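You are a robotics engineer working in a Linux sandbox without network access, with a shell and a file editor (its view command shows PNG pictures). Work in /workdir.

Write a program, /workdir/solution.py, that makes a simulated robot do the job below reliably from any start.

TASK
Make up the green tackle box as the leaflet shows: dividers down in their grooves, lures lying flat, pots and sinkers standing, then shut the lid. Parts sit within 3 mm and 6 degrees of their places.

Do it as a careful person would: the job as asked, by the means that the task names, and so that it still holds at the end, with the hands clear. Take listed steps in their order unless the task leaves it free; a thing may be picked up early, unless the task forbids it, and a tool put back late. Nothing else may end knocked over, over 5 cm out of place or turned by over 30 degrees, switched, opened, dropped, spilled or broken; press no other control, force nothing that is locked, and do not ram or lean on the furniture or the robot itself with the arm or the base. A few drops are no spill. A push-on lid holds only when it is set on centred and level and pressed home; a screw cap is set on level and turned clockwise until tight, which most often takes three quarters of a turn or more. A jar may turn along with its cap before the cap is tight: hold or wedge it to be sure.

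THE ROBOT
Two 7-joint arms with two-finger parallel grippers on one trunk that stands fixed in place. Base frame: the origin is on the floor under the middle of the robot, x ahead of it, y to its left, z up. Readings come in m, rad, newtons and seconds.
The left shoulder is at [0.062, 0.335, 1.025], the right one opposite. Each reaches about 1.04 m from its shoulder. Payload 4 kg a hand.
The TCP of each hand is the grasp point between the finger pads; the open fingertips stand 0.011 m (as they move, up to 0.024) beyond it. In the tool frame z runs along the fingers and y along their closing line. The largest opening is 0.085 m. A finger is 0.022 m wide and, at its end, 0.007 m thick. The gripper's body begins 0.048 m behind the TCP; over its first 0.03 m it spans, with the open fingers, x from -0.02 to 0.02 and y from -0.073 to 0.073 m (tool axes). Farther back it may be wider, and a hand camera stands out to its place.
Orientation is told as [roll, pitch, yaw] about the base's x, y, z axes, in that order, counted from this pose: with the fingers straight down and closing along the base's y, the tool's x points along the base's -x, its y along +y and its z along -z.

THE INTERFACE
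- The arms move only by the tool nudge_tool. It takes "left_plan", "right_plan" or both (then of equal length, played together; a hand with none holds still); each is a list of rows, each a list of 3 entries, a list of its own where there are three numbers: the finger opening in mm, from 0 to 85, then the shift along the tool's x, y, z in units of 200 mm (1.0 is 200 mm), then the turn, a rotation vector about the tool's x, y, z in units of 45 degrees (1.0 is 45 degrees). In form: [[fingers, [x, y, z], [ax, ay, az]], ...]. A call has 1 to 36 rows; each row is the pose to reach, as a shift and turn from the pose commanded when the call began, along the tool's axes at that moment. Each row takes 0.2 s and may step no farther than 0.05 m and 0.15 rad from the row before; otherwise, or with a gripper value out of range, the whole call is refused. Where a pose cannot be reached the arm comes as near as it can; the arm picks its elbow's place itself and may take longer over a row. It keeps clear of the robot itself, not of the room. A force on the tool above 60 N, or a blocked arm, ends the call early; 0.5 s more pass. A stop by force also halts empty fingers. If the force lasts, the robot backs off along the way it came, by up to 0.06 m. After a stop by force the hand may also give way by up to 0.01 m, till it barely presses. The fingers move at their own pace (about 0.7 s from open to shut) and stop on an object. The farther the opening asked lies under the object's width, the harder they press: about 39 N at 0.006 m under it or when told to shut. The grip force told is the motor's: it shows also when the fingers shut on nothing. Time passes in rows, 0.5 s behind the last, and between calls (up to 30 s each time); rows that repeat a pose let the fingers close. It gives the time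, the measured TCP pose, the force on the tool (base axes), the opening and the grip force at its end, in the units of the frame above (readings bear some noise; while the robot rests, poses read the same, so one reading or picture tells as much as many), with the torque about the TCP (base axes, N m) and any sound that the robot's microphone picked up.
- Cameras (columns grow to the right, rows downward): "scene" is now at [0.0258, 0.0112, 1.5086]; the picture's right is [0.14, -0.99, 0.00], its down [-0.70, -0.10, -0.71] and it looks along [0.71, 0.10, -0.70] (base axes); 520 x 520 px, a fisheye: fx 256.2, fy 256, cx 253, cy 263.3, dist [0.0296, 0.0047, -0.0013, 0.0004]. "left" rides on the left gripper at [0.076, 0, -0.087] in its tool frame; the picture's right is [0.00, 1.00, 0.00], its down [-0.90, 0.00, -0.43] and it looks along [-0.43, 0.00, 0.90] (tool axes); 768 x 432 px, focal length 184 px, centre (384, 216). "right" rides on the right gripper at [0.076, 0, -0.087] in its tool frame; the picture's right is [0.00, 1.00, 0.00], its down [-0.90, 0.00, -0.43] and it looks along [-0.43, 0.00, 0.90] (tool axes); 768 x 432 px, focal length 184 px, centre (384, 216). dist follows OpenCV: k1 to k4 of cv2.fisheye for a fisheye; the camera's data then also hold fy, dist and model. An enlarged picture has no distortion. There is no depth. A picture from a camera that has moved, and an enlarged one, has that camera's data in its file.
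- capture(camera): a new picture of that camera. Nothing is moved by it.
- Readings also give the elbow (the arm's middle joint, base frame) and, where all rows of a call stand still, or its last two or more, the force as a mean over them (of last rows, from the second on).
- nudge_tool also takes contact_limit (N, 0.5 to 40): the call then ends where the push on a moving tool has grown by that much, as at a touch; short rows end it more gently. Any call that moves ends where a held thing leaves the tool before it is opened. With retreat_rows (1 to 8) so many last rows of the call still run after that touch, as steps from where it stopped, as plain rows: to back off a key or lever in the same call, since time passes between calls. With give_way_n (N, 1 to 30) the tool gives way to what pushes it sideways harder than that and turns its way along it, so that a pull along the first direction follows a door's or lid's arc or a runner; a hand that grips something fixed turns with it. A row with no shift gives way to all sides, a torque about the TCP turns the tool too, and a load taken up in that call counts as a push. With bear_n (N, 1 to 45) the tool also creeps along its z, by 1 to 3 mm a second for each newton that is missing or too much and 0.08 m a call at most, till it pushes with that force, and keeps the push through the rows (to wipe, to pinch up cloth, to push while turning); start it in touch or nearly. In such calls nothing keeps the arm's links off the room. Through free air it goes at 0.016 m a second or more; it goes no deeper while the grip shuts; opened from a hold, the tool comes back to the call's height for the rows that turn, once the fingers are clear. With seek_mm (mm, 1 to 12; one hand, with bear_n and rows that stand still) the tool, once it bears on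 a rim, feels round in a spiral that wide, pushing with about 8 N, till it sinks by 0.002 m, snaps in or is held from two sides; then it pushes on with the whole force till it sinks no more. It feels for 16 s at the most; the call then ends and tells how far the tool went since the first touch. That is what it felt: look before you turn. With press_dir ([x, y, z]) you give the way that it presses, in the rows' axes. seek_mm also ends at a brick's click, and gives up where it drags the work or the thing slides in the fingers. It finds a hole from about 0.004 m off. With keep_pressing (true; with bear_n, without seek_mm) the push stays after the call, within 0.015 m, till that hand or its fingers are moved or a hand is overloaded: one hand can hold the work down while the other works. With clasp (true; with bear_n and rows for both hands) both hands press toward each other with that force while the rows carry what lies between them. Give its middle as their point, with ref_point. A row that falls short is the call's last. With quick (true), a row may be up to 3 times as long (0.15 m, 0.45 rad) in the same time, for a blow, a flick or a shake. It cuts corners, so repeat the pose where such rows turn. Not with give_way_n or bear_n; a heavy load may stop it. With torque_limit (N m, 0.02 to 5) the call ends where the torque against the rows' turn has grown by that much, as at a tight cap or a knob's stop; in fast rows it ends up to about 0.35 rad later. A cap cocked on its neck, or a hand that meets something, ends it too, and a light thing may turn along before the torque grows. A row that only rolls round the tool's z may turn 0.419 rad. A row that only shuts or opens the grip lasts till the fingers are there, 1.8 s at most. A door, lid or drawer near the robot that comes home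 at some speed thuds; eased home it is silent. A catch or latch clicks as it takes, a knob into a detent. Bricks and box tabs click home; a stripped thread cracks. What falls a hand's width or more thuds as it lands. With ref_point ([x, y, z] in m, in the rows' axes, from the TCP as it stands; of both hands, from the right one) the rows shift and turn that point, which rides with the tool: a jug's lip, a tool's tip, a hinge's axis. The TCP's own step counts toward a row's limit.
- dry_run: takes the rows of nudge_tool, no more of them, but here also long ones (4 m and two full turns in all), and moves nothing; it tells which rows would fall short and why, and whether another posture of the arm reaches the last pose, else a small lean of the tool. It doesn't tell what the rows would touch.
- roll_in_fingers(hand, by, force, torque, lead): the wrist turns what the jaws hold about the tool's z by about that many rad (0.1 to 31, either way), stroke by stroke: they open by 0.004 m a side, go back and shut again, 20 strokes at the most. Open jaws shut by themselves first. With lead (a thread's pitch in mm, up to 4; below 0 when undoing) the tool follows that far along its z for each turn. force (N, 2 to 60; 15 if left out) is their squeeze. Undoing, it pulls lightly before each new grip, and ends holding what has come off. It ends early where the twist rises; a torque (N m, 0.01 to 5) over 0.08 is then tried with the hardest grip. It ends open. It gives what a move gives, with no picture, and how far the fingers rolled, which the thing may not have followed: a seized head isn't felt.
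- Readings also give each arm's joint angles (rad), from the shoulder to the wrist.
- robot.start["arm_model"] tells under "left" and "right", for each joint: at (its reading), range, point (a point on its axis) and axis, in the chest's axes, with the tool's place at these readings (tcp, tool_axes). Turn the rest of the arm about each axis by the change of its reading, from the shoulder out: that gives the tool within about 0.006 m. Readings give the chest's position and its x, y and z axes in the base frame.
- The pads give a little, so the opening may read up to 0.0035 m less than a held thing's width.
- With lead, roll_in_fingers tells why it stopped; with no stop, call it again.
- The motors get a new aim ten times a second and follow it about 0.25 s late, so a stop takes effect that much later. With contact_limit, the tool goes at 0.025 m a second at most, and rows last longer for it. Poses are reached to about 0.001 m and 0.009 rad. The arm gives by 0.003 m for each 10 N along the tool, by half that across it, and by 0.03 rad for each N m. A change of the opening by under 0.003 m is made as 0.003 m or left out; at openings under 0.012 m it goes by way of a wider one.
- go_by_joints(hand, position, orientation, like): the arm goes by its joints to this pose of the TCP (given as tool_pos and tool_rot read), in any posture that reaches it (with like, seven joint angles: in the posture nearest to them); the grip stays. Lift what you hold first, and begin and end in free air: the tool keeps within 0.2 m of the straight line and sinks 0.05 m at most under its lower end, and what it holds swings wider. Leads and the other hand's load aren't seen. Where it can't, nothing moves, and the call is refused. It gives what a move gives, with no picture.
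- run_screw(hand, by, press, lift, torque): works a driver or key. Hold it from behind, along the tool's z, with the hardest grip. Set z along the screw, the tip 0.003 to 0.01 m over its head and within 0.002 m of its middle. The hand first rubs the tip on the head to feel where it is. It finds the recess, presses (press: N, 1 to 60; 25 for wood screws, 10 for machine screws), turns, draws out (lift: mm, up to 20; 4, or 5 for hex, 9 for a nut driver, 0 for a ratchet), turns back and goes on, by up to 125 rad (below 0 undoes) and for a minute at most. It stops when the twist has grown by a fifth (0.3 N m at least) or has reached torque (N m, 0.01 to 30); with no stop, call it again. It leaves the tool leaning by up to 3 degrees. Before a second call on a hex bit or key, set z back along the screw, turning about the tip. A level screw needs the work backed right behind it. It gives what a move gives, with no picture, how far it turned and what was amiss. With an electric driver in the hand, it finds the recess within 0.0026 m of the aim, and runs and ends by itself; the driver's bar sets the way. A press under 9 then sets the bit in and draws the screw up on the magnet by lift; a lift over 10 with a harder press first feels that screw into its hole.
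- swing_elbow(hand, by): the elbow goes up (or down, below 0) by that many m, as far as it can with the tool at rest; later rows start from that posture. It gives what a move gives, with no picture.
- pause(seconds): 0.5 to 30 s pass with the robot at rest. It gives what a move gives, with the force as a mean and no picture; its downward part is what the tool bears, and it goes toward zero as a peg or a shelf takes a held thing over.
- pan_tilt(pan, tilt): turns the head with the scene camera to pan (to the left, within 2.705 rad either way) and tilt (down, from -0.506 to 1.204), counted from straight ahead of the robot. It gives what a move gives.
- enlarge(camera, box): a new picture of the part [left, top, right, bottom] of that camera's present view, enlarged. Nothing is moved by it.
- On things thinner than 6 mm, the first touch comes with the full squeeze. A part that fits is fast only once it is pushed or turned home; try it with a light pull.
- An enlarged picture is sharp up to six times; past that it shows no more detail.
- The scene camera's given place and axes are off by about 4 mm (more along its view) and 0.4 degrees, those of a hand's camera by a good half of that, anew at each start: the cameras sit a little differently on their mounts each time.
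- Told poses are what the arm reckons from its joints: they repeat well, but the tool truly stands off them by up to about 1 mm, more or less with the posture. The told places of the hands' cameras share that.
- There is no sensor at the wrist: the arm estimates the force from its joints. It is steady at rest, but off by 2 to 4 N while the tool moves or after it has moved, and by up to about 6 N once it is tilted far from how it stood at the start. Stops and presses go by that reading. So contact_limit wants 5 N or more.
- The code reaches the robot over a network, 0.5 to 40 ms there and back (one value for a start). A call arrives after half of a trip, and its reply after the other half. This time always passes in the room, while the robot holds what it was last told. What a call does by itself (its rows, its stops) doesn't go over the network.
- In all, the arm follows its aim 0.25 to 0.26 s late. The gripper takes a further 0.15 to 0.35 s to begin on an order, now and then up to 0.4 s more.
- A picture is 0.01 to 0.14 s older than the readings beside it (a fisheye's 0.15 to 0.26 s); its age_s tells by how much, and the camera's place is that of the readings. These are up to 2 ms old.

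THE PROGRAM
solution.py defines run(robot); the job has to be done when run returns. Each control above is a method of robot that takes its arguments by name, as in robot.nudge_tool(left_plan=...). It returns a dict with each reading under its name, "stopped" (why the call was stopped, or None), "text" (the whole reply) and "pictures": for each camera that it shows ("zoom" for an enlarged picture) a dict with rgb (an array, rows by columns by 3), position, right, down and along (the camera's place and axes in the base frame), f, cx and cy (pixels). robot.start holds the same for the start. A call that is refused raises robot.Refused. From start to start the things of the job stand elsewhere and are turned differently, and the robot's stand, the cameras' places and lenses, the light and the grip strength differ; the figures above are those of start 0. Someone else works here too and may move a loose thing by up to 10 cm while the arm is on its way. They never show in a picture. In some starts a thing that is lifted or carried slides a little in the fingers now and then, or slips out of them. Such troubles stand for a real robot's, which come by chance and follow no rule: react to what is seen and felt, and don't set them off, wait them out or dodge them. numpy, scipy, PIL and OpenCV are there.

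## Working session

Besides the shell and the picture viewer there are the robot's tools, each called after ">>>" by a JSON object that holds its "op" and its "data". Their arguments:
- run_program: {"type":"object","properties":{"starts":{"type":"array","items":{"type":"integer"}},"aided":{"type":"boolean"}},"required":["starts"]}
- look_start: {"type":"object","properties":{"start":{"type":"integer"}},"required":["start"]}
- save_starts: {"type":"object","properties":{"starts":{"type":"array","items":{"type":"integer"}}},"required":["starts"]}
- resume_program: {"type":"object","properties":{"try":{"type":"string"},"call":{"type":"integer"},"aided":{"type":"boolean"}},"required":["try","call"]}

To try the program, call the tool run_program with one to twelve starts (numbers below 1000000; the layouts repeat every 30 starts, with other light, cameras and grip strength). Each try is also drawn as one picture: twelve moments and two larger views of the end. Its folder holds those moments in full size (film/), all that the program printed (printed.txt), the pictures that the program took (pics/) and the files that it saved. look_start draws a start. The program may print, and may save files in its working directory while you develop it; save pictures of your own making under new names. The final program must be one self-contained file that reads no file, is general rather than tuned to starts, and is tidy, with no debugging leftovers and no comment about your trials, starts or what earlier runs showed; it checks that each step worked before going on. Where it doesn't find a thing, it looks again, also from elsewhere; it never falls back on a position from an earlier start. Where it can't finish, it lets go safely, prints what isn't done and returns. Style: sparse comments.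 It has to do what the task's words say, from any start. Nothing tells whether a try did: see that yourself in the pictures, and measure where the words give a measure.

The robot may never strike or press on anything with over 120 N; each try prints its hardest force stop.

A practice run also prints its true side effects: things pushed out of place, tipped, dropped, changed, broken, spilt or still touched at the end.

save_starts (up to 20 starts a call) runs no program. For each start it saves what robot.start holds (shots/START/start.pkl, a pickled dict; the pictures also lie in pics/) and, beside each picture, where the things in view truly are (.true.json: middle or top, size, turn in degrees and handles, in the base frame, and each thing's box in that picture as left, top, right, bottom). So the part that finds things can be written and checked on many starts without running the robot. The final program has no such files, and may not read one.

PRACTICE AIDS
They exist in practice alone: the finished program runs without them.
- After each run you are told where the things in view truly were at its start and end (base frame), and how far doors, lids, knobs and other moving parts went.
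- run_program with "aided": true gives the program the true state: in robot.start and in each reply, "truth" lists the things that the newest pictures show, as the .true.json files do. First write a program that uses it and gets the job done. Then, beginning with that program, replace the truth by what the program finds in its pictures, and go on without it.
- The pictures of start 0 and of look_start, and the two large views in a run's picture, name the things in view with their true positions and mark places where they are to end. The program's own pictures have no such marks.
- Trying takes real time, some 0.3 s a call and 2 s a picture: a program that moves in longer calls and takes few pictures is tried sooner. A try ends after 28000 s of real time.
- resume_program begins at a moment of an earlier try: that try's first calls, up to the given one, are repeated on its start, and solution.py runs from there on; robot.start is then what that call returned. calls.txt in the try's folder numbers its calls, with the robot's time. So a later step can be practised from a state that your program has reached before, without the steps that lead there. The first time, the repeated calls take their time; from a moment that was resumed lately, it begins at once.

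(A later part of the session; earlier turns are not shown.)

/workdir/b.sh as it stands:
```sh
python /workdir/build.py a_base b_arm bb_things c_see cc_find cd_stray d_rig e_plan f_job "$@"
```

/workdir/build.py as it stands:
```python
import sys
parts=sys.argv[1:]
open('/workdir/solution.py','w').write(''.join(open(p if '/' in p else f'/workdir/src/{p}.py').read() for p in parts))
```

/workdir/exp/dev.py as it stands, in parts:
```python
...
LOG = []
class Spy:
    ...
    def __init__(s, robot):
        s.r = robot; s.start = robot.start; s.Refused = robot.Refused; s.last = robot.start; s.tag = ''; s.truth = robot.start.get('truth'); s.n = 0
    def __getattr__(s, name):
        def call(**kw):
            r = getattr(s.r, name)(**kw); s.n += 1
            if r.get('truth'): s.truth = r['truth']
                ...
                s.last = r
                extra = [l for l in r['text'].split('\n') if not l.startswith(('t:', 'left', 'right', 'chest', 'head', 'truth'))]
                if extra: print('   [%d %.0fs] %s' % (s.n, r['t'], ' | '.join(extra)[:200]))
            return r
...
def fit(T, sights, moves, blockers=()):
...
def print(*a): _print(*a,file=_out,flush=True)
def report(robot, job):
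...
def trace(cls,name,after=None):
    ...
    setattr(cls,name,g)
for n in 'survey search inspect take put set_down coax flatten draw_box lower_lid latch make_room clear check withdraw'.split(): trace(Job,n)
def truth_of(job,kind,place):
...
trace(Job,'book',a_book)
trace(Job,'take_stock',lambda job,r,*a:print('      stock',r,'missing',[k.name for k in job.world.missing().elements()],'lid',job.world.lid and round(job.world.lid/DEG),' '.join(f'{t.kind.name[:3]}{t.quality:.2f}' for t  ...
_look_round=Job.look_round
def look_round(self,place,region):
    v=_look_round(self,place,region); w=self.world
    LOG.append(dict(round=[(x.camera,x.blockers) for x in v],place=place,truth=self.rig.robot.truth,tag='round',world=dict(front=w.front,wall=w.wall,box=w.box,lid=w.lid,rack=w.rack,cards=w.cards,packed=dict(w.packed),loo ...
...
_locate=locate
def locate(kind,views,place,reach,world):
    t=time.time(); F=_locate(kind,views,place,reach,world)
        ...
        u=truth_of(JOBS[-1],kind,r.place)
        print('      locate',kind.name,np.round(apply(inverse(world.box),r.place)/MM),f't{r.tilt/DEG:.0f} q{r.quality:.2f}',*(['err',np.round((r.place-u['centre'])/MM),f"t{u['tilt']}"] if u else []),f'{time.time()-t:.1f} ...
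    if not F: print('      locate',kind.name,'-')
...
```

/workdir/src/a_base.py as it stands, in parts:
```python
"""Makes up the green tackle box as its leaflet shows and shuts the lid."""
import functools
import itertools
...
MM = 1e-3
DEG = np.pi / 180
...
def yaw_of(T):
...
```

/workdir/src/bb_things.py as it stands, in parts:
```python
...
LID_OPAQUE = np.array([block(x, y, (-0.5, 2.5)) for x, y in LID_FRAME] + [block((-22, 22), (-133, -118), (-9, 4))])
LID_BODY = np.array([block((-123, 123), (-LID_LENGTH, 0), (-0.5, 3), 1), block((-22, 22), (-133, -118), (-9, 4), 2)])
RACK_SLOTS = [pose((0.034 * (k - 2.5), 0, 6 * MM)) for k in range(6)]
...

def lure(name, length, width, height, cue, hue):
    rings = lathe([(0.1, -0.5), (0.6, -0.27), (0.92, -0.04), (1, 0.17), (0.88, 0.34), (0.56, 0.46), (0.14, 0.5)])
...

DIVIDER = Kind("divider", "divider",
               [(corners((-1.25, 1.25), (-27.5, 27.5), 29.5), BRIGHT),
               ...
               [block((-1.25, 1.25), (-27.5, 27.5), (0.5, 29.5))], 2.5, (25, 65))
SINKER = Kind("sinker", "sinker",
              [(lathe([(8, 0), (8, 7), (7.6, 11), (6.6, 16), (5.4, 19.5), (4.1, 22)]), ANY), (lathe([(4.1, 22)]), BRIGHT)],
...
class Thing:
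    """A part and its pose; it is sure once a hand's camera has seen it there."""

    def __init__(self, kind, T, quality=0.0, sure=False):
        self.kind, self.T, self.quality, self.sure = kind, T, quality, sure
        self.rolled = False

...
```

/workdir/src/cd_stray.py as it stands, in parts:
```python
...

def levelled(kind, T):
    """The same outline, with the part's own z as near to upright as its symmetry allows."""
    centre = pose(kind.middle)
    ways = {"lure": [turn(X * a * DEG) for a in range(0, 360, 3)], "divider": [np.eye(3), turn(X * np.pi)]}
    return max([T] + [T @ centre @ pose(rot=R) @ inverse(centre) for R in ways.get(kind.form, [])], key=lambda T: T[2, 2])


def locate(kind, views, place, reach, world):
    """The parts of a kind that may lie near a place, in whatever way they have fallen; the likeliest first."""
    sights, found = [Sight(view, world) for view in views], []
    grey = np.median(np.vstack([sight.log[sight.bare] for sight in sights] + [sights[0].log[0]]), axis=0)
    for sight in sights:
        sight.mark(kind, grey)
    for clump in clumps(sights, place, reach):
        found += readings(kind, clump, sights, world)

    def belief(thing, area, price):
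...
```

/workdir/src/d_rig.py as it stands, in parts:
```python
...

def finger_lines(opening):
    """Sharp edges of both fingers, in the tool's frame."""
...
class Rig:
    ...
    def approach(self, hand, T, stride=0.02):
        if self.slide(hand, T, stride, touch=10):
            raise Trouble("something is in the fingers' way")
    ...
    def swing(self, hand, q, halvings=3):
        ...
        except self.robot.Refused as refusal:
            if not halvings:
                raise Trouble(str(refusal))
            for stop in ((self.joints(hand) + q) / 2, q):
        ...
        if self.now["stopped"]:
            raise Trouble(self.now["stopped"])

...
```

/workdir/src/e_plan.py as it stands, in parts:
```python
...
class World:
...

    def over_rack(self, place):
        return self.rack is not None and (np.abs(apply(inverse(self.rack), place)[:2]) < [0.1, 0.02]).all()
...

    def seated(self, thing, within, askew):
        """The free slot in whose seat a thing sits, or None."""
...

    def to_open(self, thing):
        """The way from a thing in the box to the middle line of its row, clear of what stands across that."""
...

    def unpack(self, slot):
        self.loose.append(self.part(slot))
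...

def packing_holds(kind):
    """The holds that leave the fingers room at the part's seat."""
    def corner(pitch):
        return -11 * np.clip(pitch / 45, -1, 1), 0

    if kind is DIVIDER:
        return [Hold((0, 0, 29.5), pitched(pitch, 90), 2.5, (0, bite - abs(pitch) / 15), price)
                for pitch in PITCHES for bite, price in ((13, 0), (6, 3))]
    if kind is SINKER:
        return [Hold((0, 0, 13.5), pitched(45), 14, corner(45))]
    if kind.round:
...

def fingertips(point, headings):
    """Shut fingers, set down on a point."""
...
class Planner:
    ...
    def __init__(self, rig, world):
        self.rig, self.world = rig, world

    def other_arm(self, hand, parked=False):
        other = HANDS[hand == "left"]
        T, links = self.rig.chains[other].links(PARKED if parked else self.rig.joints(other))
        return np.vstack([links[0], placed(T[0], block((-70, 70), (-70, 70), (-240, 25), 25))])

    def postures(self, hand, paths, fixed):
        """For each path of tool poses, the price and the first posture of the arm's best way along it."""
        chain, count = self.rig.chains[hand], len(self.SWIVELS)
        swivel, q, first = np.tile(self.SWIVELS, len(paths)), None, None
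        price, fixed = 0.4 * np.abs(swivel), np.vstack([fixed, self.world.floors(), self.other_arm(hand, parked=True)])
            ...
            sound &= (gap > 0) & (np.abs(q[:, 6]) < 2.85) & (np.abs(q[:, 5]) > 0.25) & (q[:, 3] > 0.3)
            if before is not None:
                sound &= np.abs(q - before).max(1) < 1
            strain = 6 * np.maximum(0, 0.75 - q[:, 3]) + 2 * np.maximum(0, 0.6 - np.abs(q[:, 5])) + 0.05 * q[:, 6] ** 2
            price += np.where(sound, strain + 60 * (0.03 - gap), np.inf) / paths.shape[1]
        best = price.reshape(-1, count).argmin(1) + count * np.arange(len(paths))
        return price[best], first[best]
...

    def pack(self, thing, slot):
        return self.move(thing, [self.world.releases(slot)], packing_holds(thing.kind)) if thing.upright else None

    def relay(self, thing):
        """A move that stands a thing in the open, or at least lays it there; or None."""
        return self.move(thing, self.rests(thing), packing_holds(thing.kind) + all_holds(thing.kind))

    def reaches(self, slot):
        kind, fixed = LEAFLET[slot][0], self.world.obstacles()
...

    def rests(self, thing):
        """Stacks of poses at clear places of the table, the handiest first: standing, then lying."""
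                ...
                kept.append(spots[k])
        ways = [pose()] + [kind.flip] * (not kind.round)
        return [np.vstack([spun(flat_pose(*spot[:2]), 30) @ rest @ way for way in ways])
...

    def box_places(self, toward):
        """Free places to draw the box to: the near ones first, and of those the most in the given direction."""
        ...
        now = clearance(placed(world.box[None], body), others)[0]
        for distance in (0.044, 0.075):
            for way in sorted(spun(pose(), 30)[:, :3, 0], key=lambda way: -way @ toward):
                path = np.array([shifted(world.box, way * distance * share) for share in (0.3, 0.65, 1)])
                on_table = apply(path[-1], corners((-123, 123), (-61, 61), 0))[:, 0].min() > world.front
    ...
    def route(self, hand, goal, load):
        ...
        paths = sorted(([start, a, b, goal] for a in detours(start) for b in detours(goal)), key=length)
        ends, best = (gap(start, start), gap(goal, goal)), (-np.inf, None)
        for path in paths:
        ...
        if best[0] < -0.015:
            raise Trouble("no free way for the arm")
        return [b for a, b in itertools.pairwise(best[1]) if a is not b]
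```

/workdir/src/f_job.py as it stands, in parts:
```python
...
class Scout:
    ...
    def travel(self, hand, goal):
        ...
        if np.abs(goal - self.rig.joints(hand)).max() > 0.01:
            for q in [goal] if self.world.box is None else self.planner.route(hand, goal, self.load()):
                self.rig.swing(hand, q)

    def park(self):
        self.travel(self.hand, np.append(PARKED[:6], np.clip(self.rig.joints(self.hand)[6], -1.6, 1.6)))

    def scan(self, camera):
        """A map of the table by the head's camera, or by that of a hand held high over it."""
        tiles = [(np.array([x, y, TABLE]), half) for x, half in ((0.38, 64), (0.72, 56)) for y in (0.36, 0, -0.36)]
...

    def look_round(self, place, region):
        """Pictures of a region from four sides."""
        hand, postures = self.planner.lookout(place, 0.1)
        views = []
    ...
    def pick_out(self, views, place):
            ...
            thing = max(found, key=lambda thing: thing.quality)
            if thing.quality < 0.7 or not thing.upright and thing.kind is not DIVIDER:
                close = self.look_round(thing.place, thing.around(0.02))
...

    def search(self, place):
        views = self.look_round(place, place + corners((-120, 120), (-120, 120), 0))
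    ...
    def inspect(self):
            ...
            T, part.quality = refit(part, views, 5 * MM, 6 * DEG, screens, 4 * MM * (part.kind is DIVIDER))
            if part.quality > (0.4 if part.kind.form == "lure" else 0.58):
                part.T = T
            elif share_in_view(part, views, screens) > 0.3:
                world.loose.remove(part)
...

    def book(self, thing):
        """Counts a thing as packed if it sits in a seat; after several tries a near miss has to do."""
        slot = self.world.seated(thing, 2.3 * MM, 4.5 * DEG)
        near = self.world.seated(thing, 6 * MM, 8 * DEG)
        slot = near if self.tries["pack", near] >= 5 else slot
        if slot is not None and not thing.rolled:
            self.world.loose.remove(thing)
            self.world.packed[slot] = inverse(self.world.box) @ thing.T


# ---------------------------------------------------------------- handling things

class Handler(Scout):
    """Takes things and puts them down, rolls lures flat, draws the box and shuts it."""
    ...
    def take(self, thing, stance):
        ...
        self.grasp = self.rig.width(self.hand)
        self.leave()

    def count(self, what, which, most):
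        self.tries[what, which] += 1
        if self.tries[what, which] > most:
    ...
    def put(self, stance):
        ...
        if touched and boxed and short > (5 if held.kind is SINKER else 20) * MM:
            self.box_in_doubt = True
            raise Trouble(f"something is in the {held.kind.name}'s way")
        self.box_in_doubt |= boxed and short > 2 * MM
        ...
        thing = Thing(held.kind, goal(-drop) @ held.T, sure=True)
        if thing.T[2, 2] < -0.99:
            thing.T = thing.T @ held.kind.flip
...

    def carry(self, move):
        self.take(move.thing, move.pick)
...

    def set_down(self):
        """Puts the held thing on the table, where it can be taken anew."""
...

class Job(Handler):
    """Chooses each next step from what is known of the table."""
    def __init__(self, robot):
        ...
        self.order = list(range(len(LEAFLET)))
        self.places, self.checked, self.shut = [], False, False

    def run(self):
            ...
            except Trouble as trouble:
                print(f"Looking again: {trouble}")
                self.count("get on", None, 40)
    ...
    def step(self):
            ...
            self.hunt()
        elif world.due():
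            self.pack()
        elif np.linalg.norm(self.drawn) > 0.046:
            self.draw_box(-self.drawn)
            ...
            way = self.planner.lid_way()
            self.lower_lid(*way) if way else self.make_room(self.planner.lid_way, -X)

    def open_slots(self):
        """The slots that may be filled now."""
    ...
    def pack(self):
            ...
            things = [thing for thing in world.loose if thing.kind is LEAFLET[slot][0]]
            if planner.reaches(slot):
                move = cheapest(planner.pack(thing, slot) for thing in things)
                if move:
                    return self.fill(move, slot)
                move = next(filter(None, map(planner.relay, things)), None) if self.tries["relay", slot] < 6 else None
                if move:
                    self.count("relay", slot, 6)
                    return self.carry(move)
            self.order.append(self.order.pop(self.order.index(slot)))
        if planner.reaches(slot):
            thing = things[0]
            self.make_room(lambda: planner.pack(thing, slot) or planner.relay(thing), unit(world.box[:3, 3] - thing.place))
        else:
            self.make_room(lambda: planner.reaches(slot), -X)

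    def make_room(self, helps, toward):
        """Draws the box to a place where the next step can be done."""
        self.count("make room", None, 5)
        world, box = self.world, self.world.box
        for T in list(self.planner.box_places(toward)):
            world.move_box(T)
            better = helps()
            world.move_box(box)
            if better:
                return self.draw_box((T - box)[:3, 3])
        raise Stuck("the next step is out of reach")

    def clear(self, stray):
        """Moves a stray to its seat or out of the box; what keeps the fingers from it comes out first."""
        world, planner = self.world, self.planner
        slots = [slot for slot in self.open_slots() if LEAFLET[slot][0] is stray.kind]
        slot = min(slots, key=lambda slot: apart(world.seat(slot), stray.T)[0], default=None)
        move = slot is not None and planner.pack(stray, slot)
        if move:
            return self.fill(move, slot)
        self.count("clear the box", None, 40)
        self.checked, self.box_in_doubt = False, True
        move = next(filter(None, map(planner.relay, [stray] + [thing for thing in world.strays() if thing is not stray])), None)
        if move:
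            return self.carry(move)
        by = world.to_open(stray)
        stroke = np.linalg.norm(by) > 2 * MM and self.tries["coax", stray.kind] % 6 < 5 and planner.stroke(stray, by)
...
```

View /workdir/v.png

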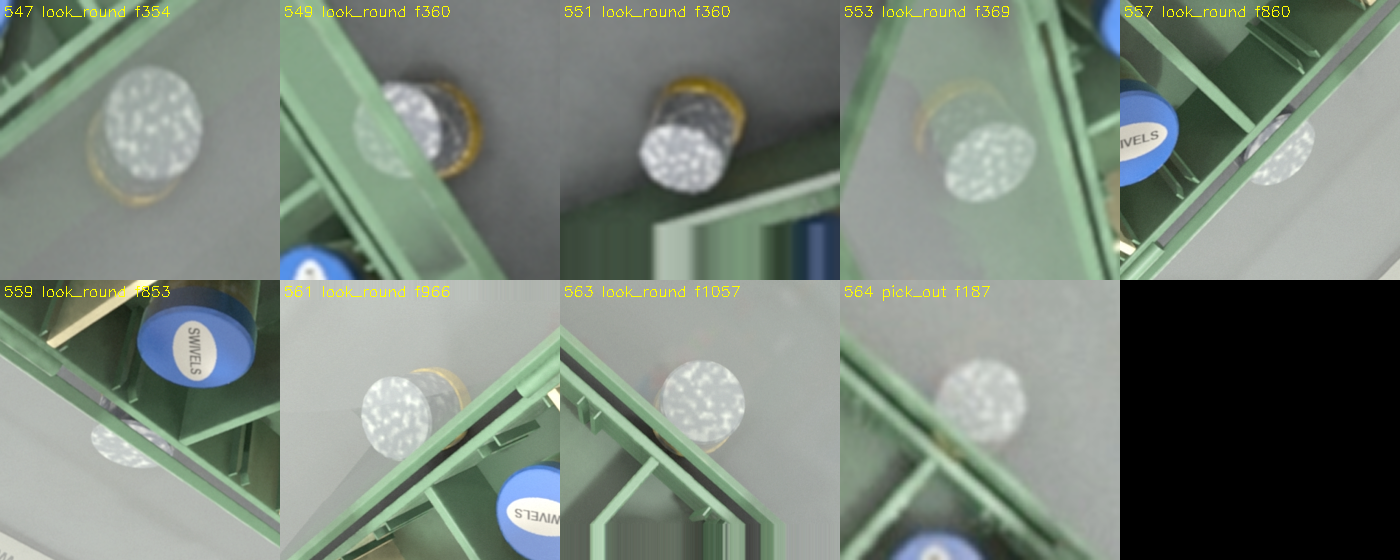

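```bash
cd /workdir; python - <<'E'
import re
p='src/bb_things.py'; s=open(p).read()
old=s[s.index('DIVIDER = Kind("divider"'):s.index('SINKER = Kind(')]
new='''DIVIDER = divider()
'''
s=s.replace(old,new)
s=s.replace('''def lure(name, length''','''def divider():
    """Its two lower corners are cut, to lead it into the grooves."""
    tops = [corners((-1.25, 1.25), y, 29.5) for y in (-27.5, 27.5)]
    cuts = [np.vstack([corners((-1.25, 1.25), s * 25.2, 0), corners((-1.25, 1.25), s * 27.5, 2.3)]) for s in (-1, 1)]
    shape = [(np.vstack(tops), BRIGHT), (np.vstack(tops + cuts), ANY)] + [(piece, ANY) for piece in tops + cuts]
    return Kind("divider", "divider", shape, [block((-1.25, 1.25), (-27.5, 27.5), (0.5, 29.5))], 2.5, (25, 65))


def lure(name, length''')
open(p,'w').write(s)
E
cat > t35.py <<'E'
from t0 import *
for r in sys.argv[1:]:
  out={}
  for e in load(r):
    if 'pic' in e and e['by'][0]=='see' and e.get('fits') and e['fits'][-1]['shape']==['divider']:
        f=max(e['fits'],key=lambda f:f['q']); th=Thing(DIVIDER,f['T'])
        t=min([t for t in e['truth'] if 'divider' in t['name']],key=lambda t:np.linalg.norm(th.place-t['centre']))
        v=View(e['pic'],f['camera'],placed(toolpose(e['read'],e['cam']),gripper(e['read'][e['cam']+'_width']*1e3)))
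        R=[refit(Thing(DIVIDER,T),[v],3*MM,3*DEG,[np.float64(b) for b in f['blockers']]) for T in (f['T'],f['T']@DIVIDER.flip)]
        out.setdefault((t['tilt']//45*45,round(t['centre'][2],3)),[]).append((f['q'],R[0][1],R[1][1],*((inverse(f['T'])@R[0][0])[:2,3]/MM)))
  for k,v in out.items(): v=np.array(v); print(r,k,len(v),'old',v[:,0].mean().round(2),'up',v[:,1].mean().round(2),'up-flip',np.sort(v[:,1]-v[:,2]).round(2)[[0,len(v)//2,-1]],'shift',np.abs(v[:,3:]).max(0).round(2))
E
python t35.py 027_start0 027_start1 027_start14 027_start4
```

```text
Traceback (most recent call last):
  File "/workdir/t35.py", line 7, in <module>
    t=min([t for t in e['truth'] if 'divider' in t['name']],key=lambda t:np.linalg.norm(th.place-t['centre']))
ValueError: min() iterable argument is empty
```

```bash
cd /workdir; sed -i "s/key=lambda t:np.linalg.norm(th.place-t\['centre'\]))/key=lambda t:np.linalg.norm(th.place-t['centre']),default=None)\n        if not t: continue/" t35.py; python t35.py 027_start0 027_start1 027_start14 027_start4
```

```text
027_start0 (0, 0.761) 12 old 0.86 up 0.91 up-flip [0.03 0.04 0.06] shift [0.   0.13]
027_start0 (0, 0.759) 5 old 0.94 up 0.94 up-flip [0.03 0.04 0.04] shift [0.   0.02]
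027_start0 (180, 0.755) 18 old 0.81 up 0.84 up-flip [-0.04 -0.01  0.04] shift [0.01 1.5 ]
027_start0 (135, 0.755) 3 old 0.8 up 0.83 up-flip [-0.03 -0.02  0.02] shift [0.01 0.43]
027_start1 (0, 0.761) 12 old 0.89 up 0.93 up-flip [0.03 0.05 0.06] shift [0.   0.08]
027_start1 (0, 0.759) 14 old 0.94 up 0.94 up-flip [-0.02  0.02  0.04] shift [0.   0.92]
027_start1 (0, 0.755) 1 old 0.88 up 0.92 up-flip [0.11 0.11 0.11] shift [0.   0.04]
027_start14 (0, 0.761) 12 old 0.83 up 0.88 up-flip [0.04 0.06 0.07] shift [0.01 0.07]
027_start14 (0, 0.759) 48 old 0.91 up 0.91 up-flip [0.02 0.03 0.32] shift [0.03 0.03]
027_start14 (0, 0.755) 2 old 0.86 up 0.89 up-flip [0.09 0.12 0.12] shift [0.02 0.04]
027_start4 (0, 0.761) 12 old 0.86 up 0.91 up-flip [0.01 0.05 0.07] shift [0.01 0.08]
027_start4 (0, 0.759) 9 old 0.94 up 0.94 up-flip [0.01 0.03 0.03] shift [0.   0.06]
```

```bash
cd /workdir; cp -r src src_027; python - <<'E'
def sub(p,*pairs):
    s=open(p).read()
    for a,b in pairs:
        if isinstance(a,tuple):
            i=s.index(a[0]); j=s.index(a[1],i); s=s[:i]+b+s[j:]
        else:
            assert s.count(a)==1,(p,a,s.count(a)); s=s.replace(a,b)
    open(p,'w').write(s)
import inspect
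open('ed.py','w').write('''def sub(p,*pairs):
    s=open(p).read()
    for a,b in pairs:
        if isinstance(a,tuple):
            i=s.index(a[0]); j=s.index(a[1],i); s=s[:i]+b+s[j:]
        else:
            assert s.count(a)==1,(p,a,s.count(a)); s=s.replace(a,b)
    open(p,'w').write(s)
''')
sub('src/a_base.py',('import functools','import copy\nimport functools'))
sub('src/bb_things.py',
 ('''LID_BODY = np.array([block((-123, 123), (-LID_LENGTH, 0), (-0.5, 3), 1), block((-22, 22), (-133, -118), (-9, 4), 2)])''',
  '''LID_BODY = np.array([block((-123, 123), (-60, 0), (-0.5, 3), 1), block((-122, 122), (1 - LID_LENGTH, -60), (-0.5, 3), 4),
                     block((-22, 22), (-133, -118), (-9, 4), 4)])'''))
sub('src/d_rig.py',
 ('''        if self.slide(hand, T, stride, touch=10):''','''        if self.slide(hand, T, stride, touch=10) or np.linalg.norm(self.now[hand + "_force"]) > 14:'''))
sub('src/e_plan.py',
 (('    def seated(self','    def to_open'),'''    def seating(self, thing):
        """The nearest free slot for a thing, and the pose in that seat which is most like its own."""
        slot = min((slot for slot in self.due() if LEAFLET[slot][0] is thing.kind),
                   key=lambda slot: apart(self.seat(slot), thing.T)[0])
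        if thing.kind.round and thing.upright:
            return slot, pose(self.seat(slot)[:3, 3], thing.T[:3, :3])
        return slot, min(spun(self.seat(slot), 180), key=lambda T: apart(T, thing.T)[1])

'''),
 ('''    def unpack(self, slot):''','''    def pack(self, thing, slot):
        """A divider's groove tells its place better than a picture does."""
        self.loose.remove(thing)
        self.packed[slot] = inverse(self.box) @ (self.seat(slot) if thing.kind is DIVIDER else thing.T)

    def unpack(self, slot):'''),
 ('''def fingertips(''','''def sliding_holds(kind):
    """Pinches that needn't bear a part's weight."""
    if kind.round:
        levels = [(z, 0.0) for z in (19, 22.5, 24)] if kind.form == "pot" else [(z, 0.0) for z in (17, 20)]
        points = [np.array([0, 0, z]) for z, _ in levels]
    return []


def fingertips('''),
)
s=open('src/e_plan.py').read()
i=s.index('def sliding_holds'); j=s.index('def fingertips(')
s=s[:i]+'''def sliding_holds(kind):
    """Pinches that needn't bear a part's weight: at its top, or on a lure anywhere along it."""
    if kind is SINKER:
        return [Hold((0, 0, 19.8), pitched(pitch), 10.5, corner(pitch)) for pitch in (45, -45)]
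    if kind.round:
        return [Hold((0, 0, z), pitched(pitch), 28, corner(pitch), price) for pitch in PITCHES for z, price in ((22, 0), (23.8, 2))]
    points = skin(kind, 600)[0] / MM
    return [Hold((x, 0, 5.5), pitched(pitch, heading), 2 * points[np.abs(points[:, 0] - x) < 11, 1].max(), corner(pitch), abs(x - 8) / 12)
            for x in np.arange(points[:, 0].min() + 4, points[:, 0].max(), 4) for pitch in (0, 20, -20) for heading in (0, 180)]


'''+s[j:]
open('src/e_plan.py','w').write(s)
sub('src/e_plan.py',
 ('''def packing_holds(kind):
    """The holds that leave the fingers room at the part's seat."""
    def corner(pitch):
        return -11 * np.clip(pitch / 45, -1, 1), 0

''','''def corner(pitch):
    """The place on a pitched pad's end that is to meet a part: the lower, the more it is pitched."""
    return -11 * np.clip(pitch / 45, -1, 1), 0


def packing_holds(kind):
    """The holds that leave the fingers room at the part's seat."""
'''),
 ('''        self.rig, self.world = rig, world

''','''        self.rig, self.world = rig, world
        self.shunned = {hand: [] for hand in HANDS}

    def supposing(self, **changes):
        """A planner for a world that differs from this one."""
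        other = copy.copy(self)
        other.world = copy.copy(self.world)
        vars(other.world).update(changes)
        return other

'''),
 ('''            if before is not None:
                sound &= np.abs(q - before).max(1) < 1
''','''            if before is not None:
                sound &= np.abs(q - before).max(1) < 1
            for posture in self.shunned[hand]:
                sound &= np.abs(q - posture).max(1) > 0.25
'''),
 (('    def reaches(self, slot):','    def rests('),'''    def gets(self, thing):
        """Whether a thing can be picked up once the other loose things are out of the way."""
        alone = self.supposing(loose=[thing])
        return bool(alone.pack(thing, self.world.seating(thing)[0]) or not self.world.racked(thing) and alone.relay(thing))

    def reaches(self, slot):
        kind, fixed = LEAFLET[slot][0], self.world.obstacles()
        return any(self.puts(kind, hold, self.world.releases(slot), fixed) for hold in packing_holds(kind))

    def reaches_all(self):
        """Whether the box can be filled and shut where it stands."""
        seats = [inverse(self.world.box) @ self.world.seat(slot) for slot in range(len(LEAFLET))]
        return all(self.supposing(loose=[], packed=dict(enumerate(seats[:slot]))).reaches(slot)
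                   for slot in range(len(LEAFLET))) and bool(self.lid_way())

    def shove(self, thing, seat):
        """A stance from which the fingers pinch a thing and slide it to a seat, and its pose there; or None."""
        fixed, found = self.world.obstacles(thing), []
        spins = spun(pose(), 15 if thing.kind.round else 360)
        for hold, margin in itertools.product(sliding_holds(thing.kind), (7, 3.5)):
            free = clearance(placed(seat @ spins @ hold.tool, gripper(hold.width + margin)), fixed) > 0.2 * MM
            for stance in self.stances(hold, thing.T @ spins[free], (margin,), fixed).values() if free.any() else ():
                found.append(stance._replace(price=stance.price + hold.price - margin / 3))
        return cheapest(found)

'''),
 ('''and slide it to a seat, and its pose there; or None."""''','''and slide it to a seat, or None."""'''),
 ('''        ways = [pose()] + [kind.flip] * (not kind.round)''','''        ways = [pose()] + [kind.flip] * (kind.form == "lure")'''),
 ('''        for distance in (0.044, 0.075):''','''        for distance in (0.044, 0.075, 0.11, 0.15):'''),
 ('''for share in (0.3, 0.65, 1)])''','''for share in np.linspace(0.2, 1, 5)])'''),
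 ('''        ends, best = (gap''','''        paths += [[start, start, via, goal] for via in goal + np.random.default_rng(0).normal(0, 0.25, (80, 7)) * (np.arange(7) < 4)]
        ends, best = (gap'''),
)
sub('src/cd_stray.py',
 (('def levelled(kind, T):','def locate('),'''def levelled(kind, T):
    """A lure's outline hardly tells its roll, so it is taken to lie as flat as it can."""
    rolls = [turn(X * a * DEG) for a in range(0, 360, 3)] * (kind.form == "lure")
    return max([T] + [T @ pose(kind.middle, R) @ pose(-kind.middle) for R in rolls], key=lambda T: T[2, 2])


def righted(divider, views, screens):
    """A divider's pose or the flipped one: whichever has the cut corners where the pictures show them."""
    def shown(T):
        T, _ = fit(T, [(view, DIVIDER.shape) for view in views], shifts(MM, X, Y, Z) + turns(2 * DEG, X, Y, Z), screens)
        return fit(T, [(view, DIVIDER.shape[2:]) for view in views], shifts(0.02 * MM, X), screens)[1]

    return max(divider.T, divider.T @ DIVIDER.flip, key=shown)


'''))
sub('src/f_job.py',
 (('''            for q in [goal] if self.world.box''','''    def park('''),'''            try:
                for q in [goal] if self.world.box is None else self.planner.route(hand, goal, self.load()):
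                    self.rig.swing(hand, q)
            except Blocked:
                self.planner.shunned[hand].append(goal)
                raise

'''),
 ('''    def look_round(self, place, region):''','''    def look_round(self, place, region, distance=0.1):'''),
 ('''self.planner.lookout(place, 0.1)''','''self.planner.lookout(place, distance)'''),
 (('''            if thing.quality < 0.7 or not''','''    def search('''),'''            if thing.quality < 0.7 or not (thing.upright and (thing.kind is not DIVIDER or world.racked(thing))):
                thing = self.examine(thing, views)
            if thing:
                world.loose.append(thing)

    def examine(self, thing, views):
        """The thing as it lies by close pictures from all round, or None if it isn't there."""
        close = self.look_round(thing.place, thing.around(0.02), 0.07)
        if not close:
            return thing
        views = views[-4:] * (self.world.veiled(thing.place)) + [self.rig.look(self.hand, thing.around(0.13))]
        for again in locate(thing.kind, close + views, thing.place, 0.024, self.world):
            if again.kind is DIVIDER:
                again.T = righted(again, close, [self.world.screens()])
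            return again
        self.doubts += [thing] * 3

'''),
 (('''            if part.quality > (0.4 if''','''            elif share_in_view'''),'''            if part.quality > (0.4 if part.kind.form == "lure" else 0.58):
                part.T = part.T if part.kind.form == "lure" and np.all(np.array(apart(T, part.T)) < [3 * MM, 4 * DEG]) else T
'''),
 (('''    def book(self, thing):''','''

# ---------------------------------------------------------------- handling'''),'''    def book(self, thing):
        """Counts a thing as packed if it sits in a seat; after many tries a near miss has to do."""
        slot, seat = self.world.seating(thing)
        off, askew = apart(seat, thing.T)
        slack = np.interp(self.tries["pack", slot], [2, 5, 9], [2.2, 3, 6]) + (thing.kind is DIVIDER)
        if off < slack * MM and askew < 2 * slack * DEG and not thing.rolled:
            self.world.pack(thing, slot)
'''),
 ('''        if thing.T[2, 2] < -0.99:''','''        if held.kind.form == "lure" and thing.T[2, 2] < 0:'''),
 ('''    def set_down(self):''','''    def shove(self, thing, stance):
        """Pinches a thing in the box and slides it to its seat."""
        rig, hand = self.rig, stance.hand
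        thing.T = stance.T
        self.enter(stance)
        rig.grip(hand, stance.opening)
        self.see_box(14 * MM)
        rig.approach(hand, shifted(thing.T @ stance.hold.tool, 0.35 * stance.lift))
        self.see_box(2 * MM)
        self.see(thing, 4 * MM, 6 * DEG)
        if self.planner.fits(thing, stance):
            self.pinch(thing.T, stance)
            thing.T = self.world.seating(thing)[1]
            try:
                rig.approach(hand, thing.T @ stance.hold.tool, 3 * MM)
                rig.settle(hand, thing.T @ stance.hold.tool, 0.5 * MM)
            finally:
                rig.grip(hand, stance.opening)
        self.leave()
        self.verify(thing)

    def verify(self, thing):
        """Measures a thing that has just been let go."""
        boxed = self.world.off_box(thing.place) < 0
        if boxed:
            self.see_box(3 * MM)
        (self.see_roll if thing.kind.form == "lure" else self.see)(thing, (6 if boxed else 12) * MM, 12 * DEG)
        self.box_in_doubt |= boxed and thing.kind.round and thing.quality < 0.6
        self.book(thing)

    def set_down(self):'''),
 (('''        self.leave()
        if boxed:
            self.see_box(3 * MM)''','''    def carry('''),'''        self.leave()
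        self.verify(thing)

'''),
 ('''        self.places, self.checked, self.shut = [], False, False''','''        self.places, self.prepared, self.checked, self.shut = [], False, False, False'''),
 ('''        elif world.due():
            self.pack()
        elif np.linalg.norm(self.drawn) > 0.046:''','''        elif not self.prepared:
            self.prepare()
        elif world.due():
            self.pack()
        elif np.linalg.norm(self.drawn) > LEEWAY:'''),
 ('''self.make_room(self.planner.lid_way, -X)''','''self.make_room(Planner.lid_way, -X)'''),
 ('''    def open_slots(self):''','''    def prepare(self):
        """While the box is empty, draws it off what lies under its lid, and to where it can be filled."""
        world, far = self.world, np.linalg.norm(self.drawn) > LEEWAY
        at_home = self.planner.supposing(box=shifted(world.box, -self.drawn * far))
        covered = [thing for thing in world.loose if at_home.world.off_box(thing.place) < 0.17 and not at_home.gets(thing)]
        try:
            self.count("prepare", None, 8)
            if far:
                move = next(filter(None, map(self.planner.relay, covered)), None)
                self.carry(move) if move else self.draw_box(-self.drawn)
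            elif covered:
                self.make_room(lambda planner: planner.gets(covered[0]), unit(world.box[:3, 3] - covered[0].place))
            elif not self.planner.reaches_all():
                self.make_room(Planner.reaches_all, -X)
                self.prepared = True
            else:
                self.prepared = True
        except Stuck:
            self.prepared = True

    def open_slots(self):'''),
 (('''        if planner.reaches(slot):
            thing = things[0]''','''        self.count("clear the box"'''),'''        if planner.reaches(slot):
            self.make_room(lambda planner: planner.pack(things[0], slot) or planner.relay(things[0]),
                           unit(world.box[:3, 3] - things[0].place))
        else:
            self.make_room(lambda planner: planner.reaches(slot), -X)

    def make_room(self, helps, toward):
        """Draws the box to a place where the next step can be done."""
        self.count("make room", None, 6)
        for T in self.planner.box_places(toward):
            if helps(self.planner.supposing(box=T)):
                return self.draw_box((T - self.world.box)[:3, 3])
        raise Stuck("the next step is out of reach")

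    def clear(self, stray):
        """Moves a stray to its seat or out of the box; what keeps the fingers from it comes out first."""
        world, planner = self.world, self.planner
        slot, seat = world.seating(stray)
        off, askew = apart(seat, stray.T)
        near = stray.upright and stray.kind is not DIVIDER and off < 0.024 and askew < 40 * DEG and not hidden(
            apply(seat, stray.kind.middle), stray.place[None], world.parts(stray))[0]
        self.checked = False
        if near and stray.kind.form == "lure" and stray.rolled is None:
            self.flatten(stray)
            return self.book(stray)
        stance = near and self.tries["pack", slot] < 6 and planner.shove(stray, seat)
        if stance:
            self.count("pack", slot, 10)
            return self.shove(stray, stance)
        move = (near or slot in self.open_slots()) and planner.pack(stray, slot)
        if move:
            return self.fill(move, slot)
'''),
 ('''        self.checked, self.box_in_doubt = False, True
''','''        self.box_in_doubt = True
'''),
 ('''        by = world.to_open(stray)''','''        by = (seat - stray.T)[:3, 3] * [1, 1, 0] if near else world.to_open(stray)'''),
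 ('''class Job(Handler):''','''LEEWAY = 0.046


class Job(Handler):'''),
)
sub('src/bb_things.py',('''    """A part and its pose; it is sure once a hand's camera has seen it there."""''','''    """A part and its pose. It is sure once a hand's camera has seen it there; rolled is None until that is known."""'''),('self.rolled = False','self.rolled = None'))
sub('src/d_rig.py',('''def finger_lines''','''class Blocked(Trouble):
    """The arm can't get to a posture."""


def finger_lines'''),('''            if not halvings:
                raise Trouble(str(refusal))''','''            if not halvings:
                raise Blocked(str(refusal))'''),('''            raise Trouble(self.now["stopped"])''','''            raise Blocked(self.now["stopped"])'''))
sub('src/e_plan.py',('raise Trouble("no free way','raise Blocked("no free way'),
 ('''    def over_rack(self''','''    def veiled(self, place):
        """Whether a place lies under the open lid."""
        x, y, _ = apply(inverse(self.box), place)
        return abs(x) < 0.14 and 0.06 < y < 0.15

    def over_rack(self'''))
sub('exp/dev.py',("('t:', 'left',","('stops so far','t:', 'left',"),
 ("' | '.join(extra)[:200]","' | '.join(extra).replace('the force on the tool changed by as much as was asked','touch').split('; the commanded')[0][:140]"),
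 ("coax flatten","coax shove prepare flatten"),
 ("def look_round(self,place,region):\n    v=_look_round(self,place,region);","def look_round(self,place,region,*a):\n    v=_look_round(self,place,region,*a);"),
 ("trace(Job,'take_stock',","""def a_survey(job,r):
    w=job.world
    if not any('world0' in e for e in LOG): LOG.append(dict(world0=dict(front=w.front,wall=w.wall,box=w.box,lid=w.lid,rack=w.rack,cards=w.cards,loose=[(t.kind.name,t.T) for t in w.loose])))
trace(Job,'survey',a_survey)
trace(Job,'take_stock',"""))
E
cat > t36.py <<'E'
# dry planning of the prepare step on surveyed worlds
from t33 import *
for run in sys.argv[1:]:
    w=surveyed(run); J=Job.__new__(Job); J.rig=FakeRig(); J.world=w; J.planner=Planner(J.rig,w); J.tries=Counter(); J.drawn=np.zeros(3); J.prepared=False; t=time.time()
    def draw(by): print('  draw',by.round(3)); w.move_box(shifted(w.box,by)); J.drawn=J.drawn+by
    def carry(m): print('  relay',m.thing.kind.name,round(m.price,1)); m.thing.T=m.put.T
    J.draw_box,J.carry=draw,carry
    while not J.prepared: J.prepare()
    print(run,J.planner.reaches_all(),f'{time.time()-t:.0f}s')
E
python t36.py 027_start{0,1,2,4,14,24}
```

```text
027_start0 True 2s
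027_start1 True 8s
  draw [-0.044  0.     0.   ]
027_start2 True 3s
027_start4 True 4s
  draw [-0.022 -0.038  0.   ]
027_start14 True 10s
  draw [ 0.022 -0.038  0.   ]
027_start24 True 4s
```

```bash
cd /workdir; python - <<'E'
from ed import sub
sub('src/e_plan.py',
 (('    def gets(self, thing):','    def reaches(self, slot):'),'''    def ahead(self, slot, loose=()):
        """A planner for the time when a slot's turn has come."""
        seats = [inverse(self.world.box) @ self.world.seat(before) for before in range(slot)]
        return self.supposing(loose=list(loose), packed=dict(enumerate(seats)))

    def gets(self, thing):
        """Whether a thing can be picked up when its turn has come, even if the lid hangs a little lower."""
        slot = self.world.seating(thing)[0]
        then = self.ahead(slot, [thing]).supposing(lid=self.world.lid + 6 * DEG)
        return bool(then.pack(thing, slot) or not self.world.racked(thing) and then.relay(thing))

'''),
 (('''        seats = [inverse(self.world.box) @ self.world.seat(slot) for''','    def shove('),'''        return all(self.ahead(slot).reaches(slot) for slot in range(len(LEAFLET))) and bool(self.lid_way())

'''))
E
python t36.py 027_start{1,2,4,14,24}
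```

```text
027_start1 True 8s
  draw [-0.044  0.     0.   ]
027_start2 True 4s
027_start4 True 5s
  draw [ 0.    -0.075  0.   ]
  draw [-0.     0.075 -0.   ]
  draw [ 0.    -0.075  0.   ]
  draw [-0.     0.075 -0.   ]
  draw [ 0.    -0.075  0.   ]
  draw [-0.     0.075 -0.   ]
  draw [ 0.    -0.075  0.   ]
  draw [-0.     0.075 -0.   ]
027_start14 True 57s
  draw [ 0.022 -0.038  0.   ]
027_start24 True 3s
```

```bash
cd /workdir; cat > t37.py <<'E'
from t33 import *
def br(m): return m and (round(m.price,1),m.pick.hand,m.pick.hold.width,round(np.arccos(-(m.pick.T@m.pick.hold.tool)[2,2])/DEG),(m.pick.T@m.pick.hold.tool)[:3,2].round(2))
for run,kind in (('027_start1',RED),('027_start14',YELLOW)):
    w=surveyed(run); P=Planner(FakeRig(),w); th=[t for t in w.loose if t.kind is kind][0]; slot=w.seating(th)[0]
    print(run,w.box[:2,3],yaw_of(w.box)/DEG,w.lid/DEG,th.place,apply(inverse(w.box),th.place),w.front,w.wall,[(c[:2,3].round(2),round(yaw_of(c)/DEG)) for c in w.cards])
    print([(t.kind.name[:6],t.place[:2].round(2).tolist()) for t in w.loose if t.kind is not DIVIDER])
    for d in ([0,0,0],[-0.044,0,0],[-0.075,0,0],[0,-0.075,0]):
        Q=P.supposing(box=shifted(w.box,d)); A=Q.ahead(slot,[th])
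        print(d,br(A.pack(th,slot)),br(A.relay(th)),'| lid+6',br(A.supposing(lid=w.lid+6*DEG).relay(th)),'| all',br(Q.relay(th)))
E
python t37.py
```

```text
027_start1 [0.59161401 0.08928582] -86.05157749080736 126.34709851608757 [0.70399507 0.0822441  0.753     ] [0.01476339 0.11162943 0.013     ] 0.3625 0.6000000000000001 [(array([ 0.79, -0.38]), 0), (array([0.79, 0.3 ]), 0)]
[('white ', [0.63, 0.28]), ('orange', [0.61, 0.48]), ('green ', [0.45, 0.17]), ('red be', [0.7, 0.08]), ('yellow', [0.77, -0.03]), ('blue s', [0.63, -0.32]), ('sinker', [0.45, 0.09]), ('sinker', [0.63, -0.07]), ('sinker', [0.63, -0.26])]
[0, 0, 0] None None | lid+6 None | all None
[-0.044, 0, 0] None None | lid+6 None | all None
[-0.075, 0, 0] (np.float64(11.5), 'left', 28, 40, array([-0.23, -0.6 , -0.77])) (np.float64(4.5), 'left', 27.5, 30, array([-0.18, -0.47, -0.87])) | lid+6 (np.float64(6.6), 'left', 27.5, 60, array([-0.09, -0.86, -0.5 ])) | all (np.float64(4.5), 'left', 27.5, 30, array([-0.18, -0.47, -0.87]))
[0, -0.075, 0] None None | lid+6 None | all None
027_start14 [0.53184486 0.08040838] -88.67565872774097 125.47656275531973 [0.67342986 0.08223982 0.753     ] [0.00144137 0.14158951 0.013     ] 0.29874999999999996 0.5487500000000001 [(array([ 0.72, -0.43]), -1), (array([0.73, 0.24]), 0)]
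[('white ', [0.58, 0.28]), ('orange', [0.64, 0.45]), ('green ', [0.54, 0.41]), ('red be', [0.42, -0.11]), ('yellow', [0.67, 0.08]), ('blue s', [0.35, -0.09]), ('sinker', [0.42, 0.11]), ('sinker', [0.63, -0.12]), ('sinker', [0.33, -0.22])]
[0, 0, 0] None None | lid+6 None | all None
[-0.044, 0, 0] (np.float64(9.1), 'left', 28, 40, array([-0.27, -0.58, -0.77])) (np.float64(2.7), 'left', 27.5, 30, array([-0.21, -0.45, -0.87])) | lid+6 (np.float64(4.0), 'left', 28, 25, array([-0.27, -0.32, -0.91])) | all (np.float64(2.6), 'left', 27.5, 30, array([-0.21, -0.45, -0.87]))/workdir/t37.py:2: RuntimeWarning: invalid value encountered in arccos
  def br(m): return m and (round(m.price,1),m.pick.hand,m.pick.hold.width,round(np.arccos(-(m.pick.T@m.pick.hold.tool)[2,2])/DEG),(m.pick.T@m.pick.hold.tool)[:3,2].round(2))
Traceback (most recent call last):
  File "/workdir/t37.py", line 9, in <module>
    print(d,br(A.pack(th,slot)),br(A.relay(th)),'| lid+6',br(A.supposing(lid=w.lid+6*DEG).relay(th)),'| all',br(Q.relay(th)))
            ~~^^^^^^^^^^^^^^^^^
  File "/workdir/t37.py", line 2, in br
    def br(m): return m and (round(m.price,1),m.pick.hand,m.pick.hold.width,round(np.arccos(-(m.pick.T@m.pick.hold.tool)[2,2])/DEG),(m.pick.T@m.pick.hold.tool)[:3,2].round(2))
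                                                                            ~~~~~^^^^^^^^^^^^^^^^^^^^^^^^^^^^^^^^^^^^^^^^^^^^^^^^^^
ValueError: cannot convert float NaN to integer
```

```bash
cd /workdir; python - <<'E'
from ed import sub
sub('src/f_job.py',
 (('    def prepare(self):','    def open_slots('),'''    def prepare(self):
        """While the box is empty, draws it a little, if that frees what lies under its lid or brings it into reach."""
        world = self.world
        covered = [thing for thing in world.loose if world.off_box(thing.place) < 0.17 and not self.planner.gets(thing)]
        self.prepared = True
        if covered or not self.planner.reaches_all():
            with contextlib.suppress(Stuck):
                self.make_room(lambda planner: all(map(planner.gets, covered)) and planner.reaches_all(),
                               unit(world.box[:3, 3] - covered[0].place) if covered else -X, LEEWAY)

'''),
 ('''    def make_room(self, helps, toward):''','''    def make_room(self, helps, toward, most=0.15):'''),
 ('''self.planner.box_places(toward):''','''self.planner.box_places(toward, most):'''))
sub('src/a_base.py',('import copy','import contextlib\nimport copy'))
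sub('src/e_plan.py',('def box_places(self, toward):','def box_places(self, toward, most):'),('for distance in (0.044, 0.075, 0.11, 0.15):','for distance in np.arange(0.044, most, 0.033):'))
E
python t36.py 027_start{1,2,14,24}
cat > exp/x.py <<'E'
# experiments on a packed box (resume from a full run), truth-initialised
def init_from_truth(robot):
    job=Job(robot)
    for job.hand in HANDS:
        job.park(); job.rig.calibrate(job.hand)
    job.survey(); robot.capture(camera='scene'); w=job.world; w.loose=[t for t in w.loose if not w.racked(t) and w.off_box(t.place)>0]
    t=robot.things('tackle')[0]; w.box[:2,3]=t['centre'][:2]
    for s,(k,r,n) in enumerate(LEAFLET):
        if any(k.name in u['name'] and np.linalg.norm(u['centre'][:2]-w.seat(s)[:2,3])<0.008 for u in robot.truth):
            w.packed[s]=inverse(w.box)@w.seat(s)
            if k.form=='lure':
                u=robot.things(k.name)[0]
                if np.cos(u['yaw']*DEG-yaw_of(w.box))<0: w.packed[s]=w.packed[s]@pose(rot=turn(Z*np.pi))
    job.prepared=True; print('packed',sorted(w.packed)); return job
def main(robot):
    job=init_from_truth(robot); w=job.world
    job.inspect()
    seat=World.seat
    for slot,by in ((14,(0,8,0)),(13,(0,-9,0)),(10,(-5,7,0)),(11,(4,-9,0)),(8,(5,0,0)),(6,(0,5,0))):
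        if slot not in w.packed: continue
        for off in (by,(0,0,0)):
            World.seat=lambda self,s: seat(self,s)@pose(np.array(off)*MM*(s==slot))
            th=w.unpack(slot) if slot in w.packed else th
            try:
                t=time.time(); st=job.planner.shove(th,w.seating(th)[1]); print('SHOVE',slot,off,st and st.price,f'{time.time()-t:.1f}s')
                if st: job.shove(th,st)
            except Trouble as e: print('trouble',e); job.leave()
        World.seat=seat
        if slot not in w.packed:
            if th not in w.loose: w.loose.append(th)
            w.pack(th,slot)
    report(robot,job)
    _run_rest(job)
def _run_rest(job):
    upset=False
    while not job.shut:
        try:
            if upset: job.regroup()
            upset=False; job.step()
        except Trouble as e: print('Looking again',e); job.count('x',None,6); upset=True
    job.withdraw()
E
sh b.sh exp/dev.py exp/x.py
```

```text
027_start1 True 5s
  draw [-0.044  0.     0.   ]
027_start2 True 3s
027_start14 True 7s
  draw [ 0.022 -0.038  0.   ]
027_start24 True 2s
```

>>> {"op": "resume_program", "data": {"try": "027_start2", "call": 451, "aided": true}}

```text
start 2: the program ran to its end; ended at 578 s after 0 calls; force stops 0; side effects: none; picture: runs/028_start2/film.png
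truly, at the start (base frame, m): green tackle box middle [0.656, 0.035, 0.757], turned 32.0 degrees; box divider middle [0.463, 0.284, 0.761], turned -88.0 degrees; box divider middle [0.464, 0.25, 0.761], turned -88.0 degrees; box divider middle [0.465, 0.216, 0.761], turned -88.0 degrees; box divider middle [0.466, 0.182, 0.761], turned -88.0 degrees; box divider middle [0.468, 0.148, 0.761], turned -88.0 degrees; box divider middle [0.469, 0.114, 0.761], turned -88.0 degrees; green minnow lure middle [0.581, 0.288, 0.748], turned -71.0 degrees; white popper lure middle [0.668, 0.398, 0.748], turned -78.0 degrees; orange crank lure middle [0.514, 0.379, 0.748], turned 11.0 degrees; yellow shot pot middle [0.729, -0.177, 0.753], turned -101.0 degrees; blue swivel pot middle [0.599, -0.144, 0.753], turned -121.0 degrees; red bead pot middle [0.738, -0.372, 0.753], turned 35.0 degrees; bell sinker middle [0.537, -0.193, 0.753], turned -71.0 degrees; bell sinker middle [0.492, -0.187, 0.753], turned -102.0 degrees; bell sinker middle [0.765, -0.326, 0.753], turned 90.0 degrees
truly, at the end (base frame, m): green tackle box middle [0.61, 0.036, 0.757], turned 31.0 degrees; box divider middle [0.585, -0.015, 0.759], turned -149.0 degrees; box divider middle [0.544, -0.04, 0.759], turned -149.0 degrees; box divider middle [0.656, 0.098, 0.759], turned -149.0 degrees; box divider middle [0.574, 0.049, 0.759], turned -148.0 degrees; box divider middle [0.677, 0.111, 0.759], turned -149.0 degrees; box divider middle [0.646, 0.023, 0.759], turned -148.0 degrees; green minnow lure middle [0.532, 0.022, 0.752], turned -148.0 degrees; white popper lure middle [0.686, 0.048, 0.752], turned -149.0 degrees; orange crank lure middle [0.615, 0.004, 0.752], turned 31.0 degrees; yellow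 shot pot middle [0.596, 0.061, 0.757], turned -51.0 degrees; blue swivel pot middle [0.637, 0.086, 0.757], turned -70.0 degrees; red bead pot middle [0.564, -0.027, 0.757], turned -16.0 degrees; bell sinker middle [0.534, -0.047, 0.757], turned -56.0 degrees; bell sinker middle [0.689, 0.118, 0.757], turned -60.0 degrees; bell sinker middle [0.765, -0.326, 0.753], turned 90.0 degrees
```

```bash
cd /workdir; cat runs/028_start2/log.txt
```

```text
Traceback (most recent call last):
  File "solution.py", line 2348, in run
    main(robot); report(robot,JOBS[-1])
    ~~~~^^^^^^^
  File "solution.py", line 2368, in main
    job=init_from_truth(robot); w=job.world
  File "solution.py", line 2355, in init_from_truth
    job=Job(robot)
  File "solution.py", line 2342, in init
    def init(self,robot): _init(self,robot); JOBS.append(self)
                          ~~~~~^^^^^^^^^^^^
  File "solution.py", line 2042, in __init__
    super().__init__(robot)
    ~~~~~~~~~~~~~~~~^^^^^^^
  File "solution.py", line 1793, in __init__
    super().__init__(robot)
    ~~~~~~~~~~~~~~~~^^^^^^^
  File "solution.py", line 1575, in __init__
    self.rig, self.world = Rig(robot), World()
                           ~~~^^^^^^^
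  File "solution.py", line 966, in __init__
    self.mounts = {hand: inverse(self.tool(hand)) @ View(robot.start["pictures"][hand]).camera for hand in HANDS}
                                                         ~~~~~~~~~~~~~~~~~~~~~~~^^^^^^
KeyError: 'left'
```

```bash
cd /workdir; python - <<'E'
from ed import sub
sub('exp/dev.py',("s.truth = robot.start.get('truth'); s.n = 0\n","""s.truth = robot.start.get('truth'); s.n = 0
        if not all(h in s.start['pictures'] for h in HANDS):
            s.start = dict(s.start, pictures={h: robot.capture(camera=h)['pictures'][h] for h in HANDS})
"""))
E
sh b.sh exp/dev.py exp/x.py
```

```text
(no output)
```

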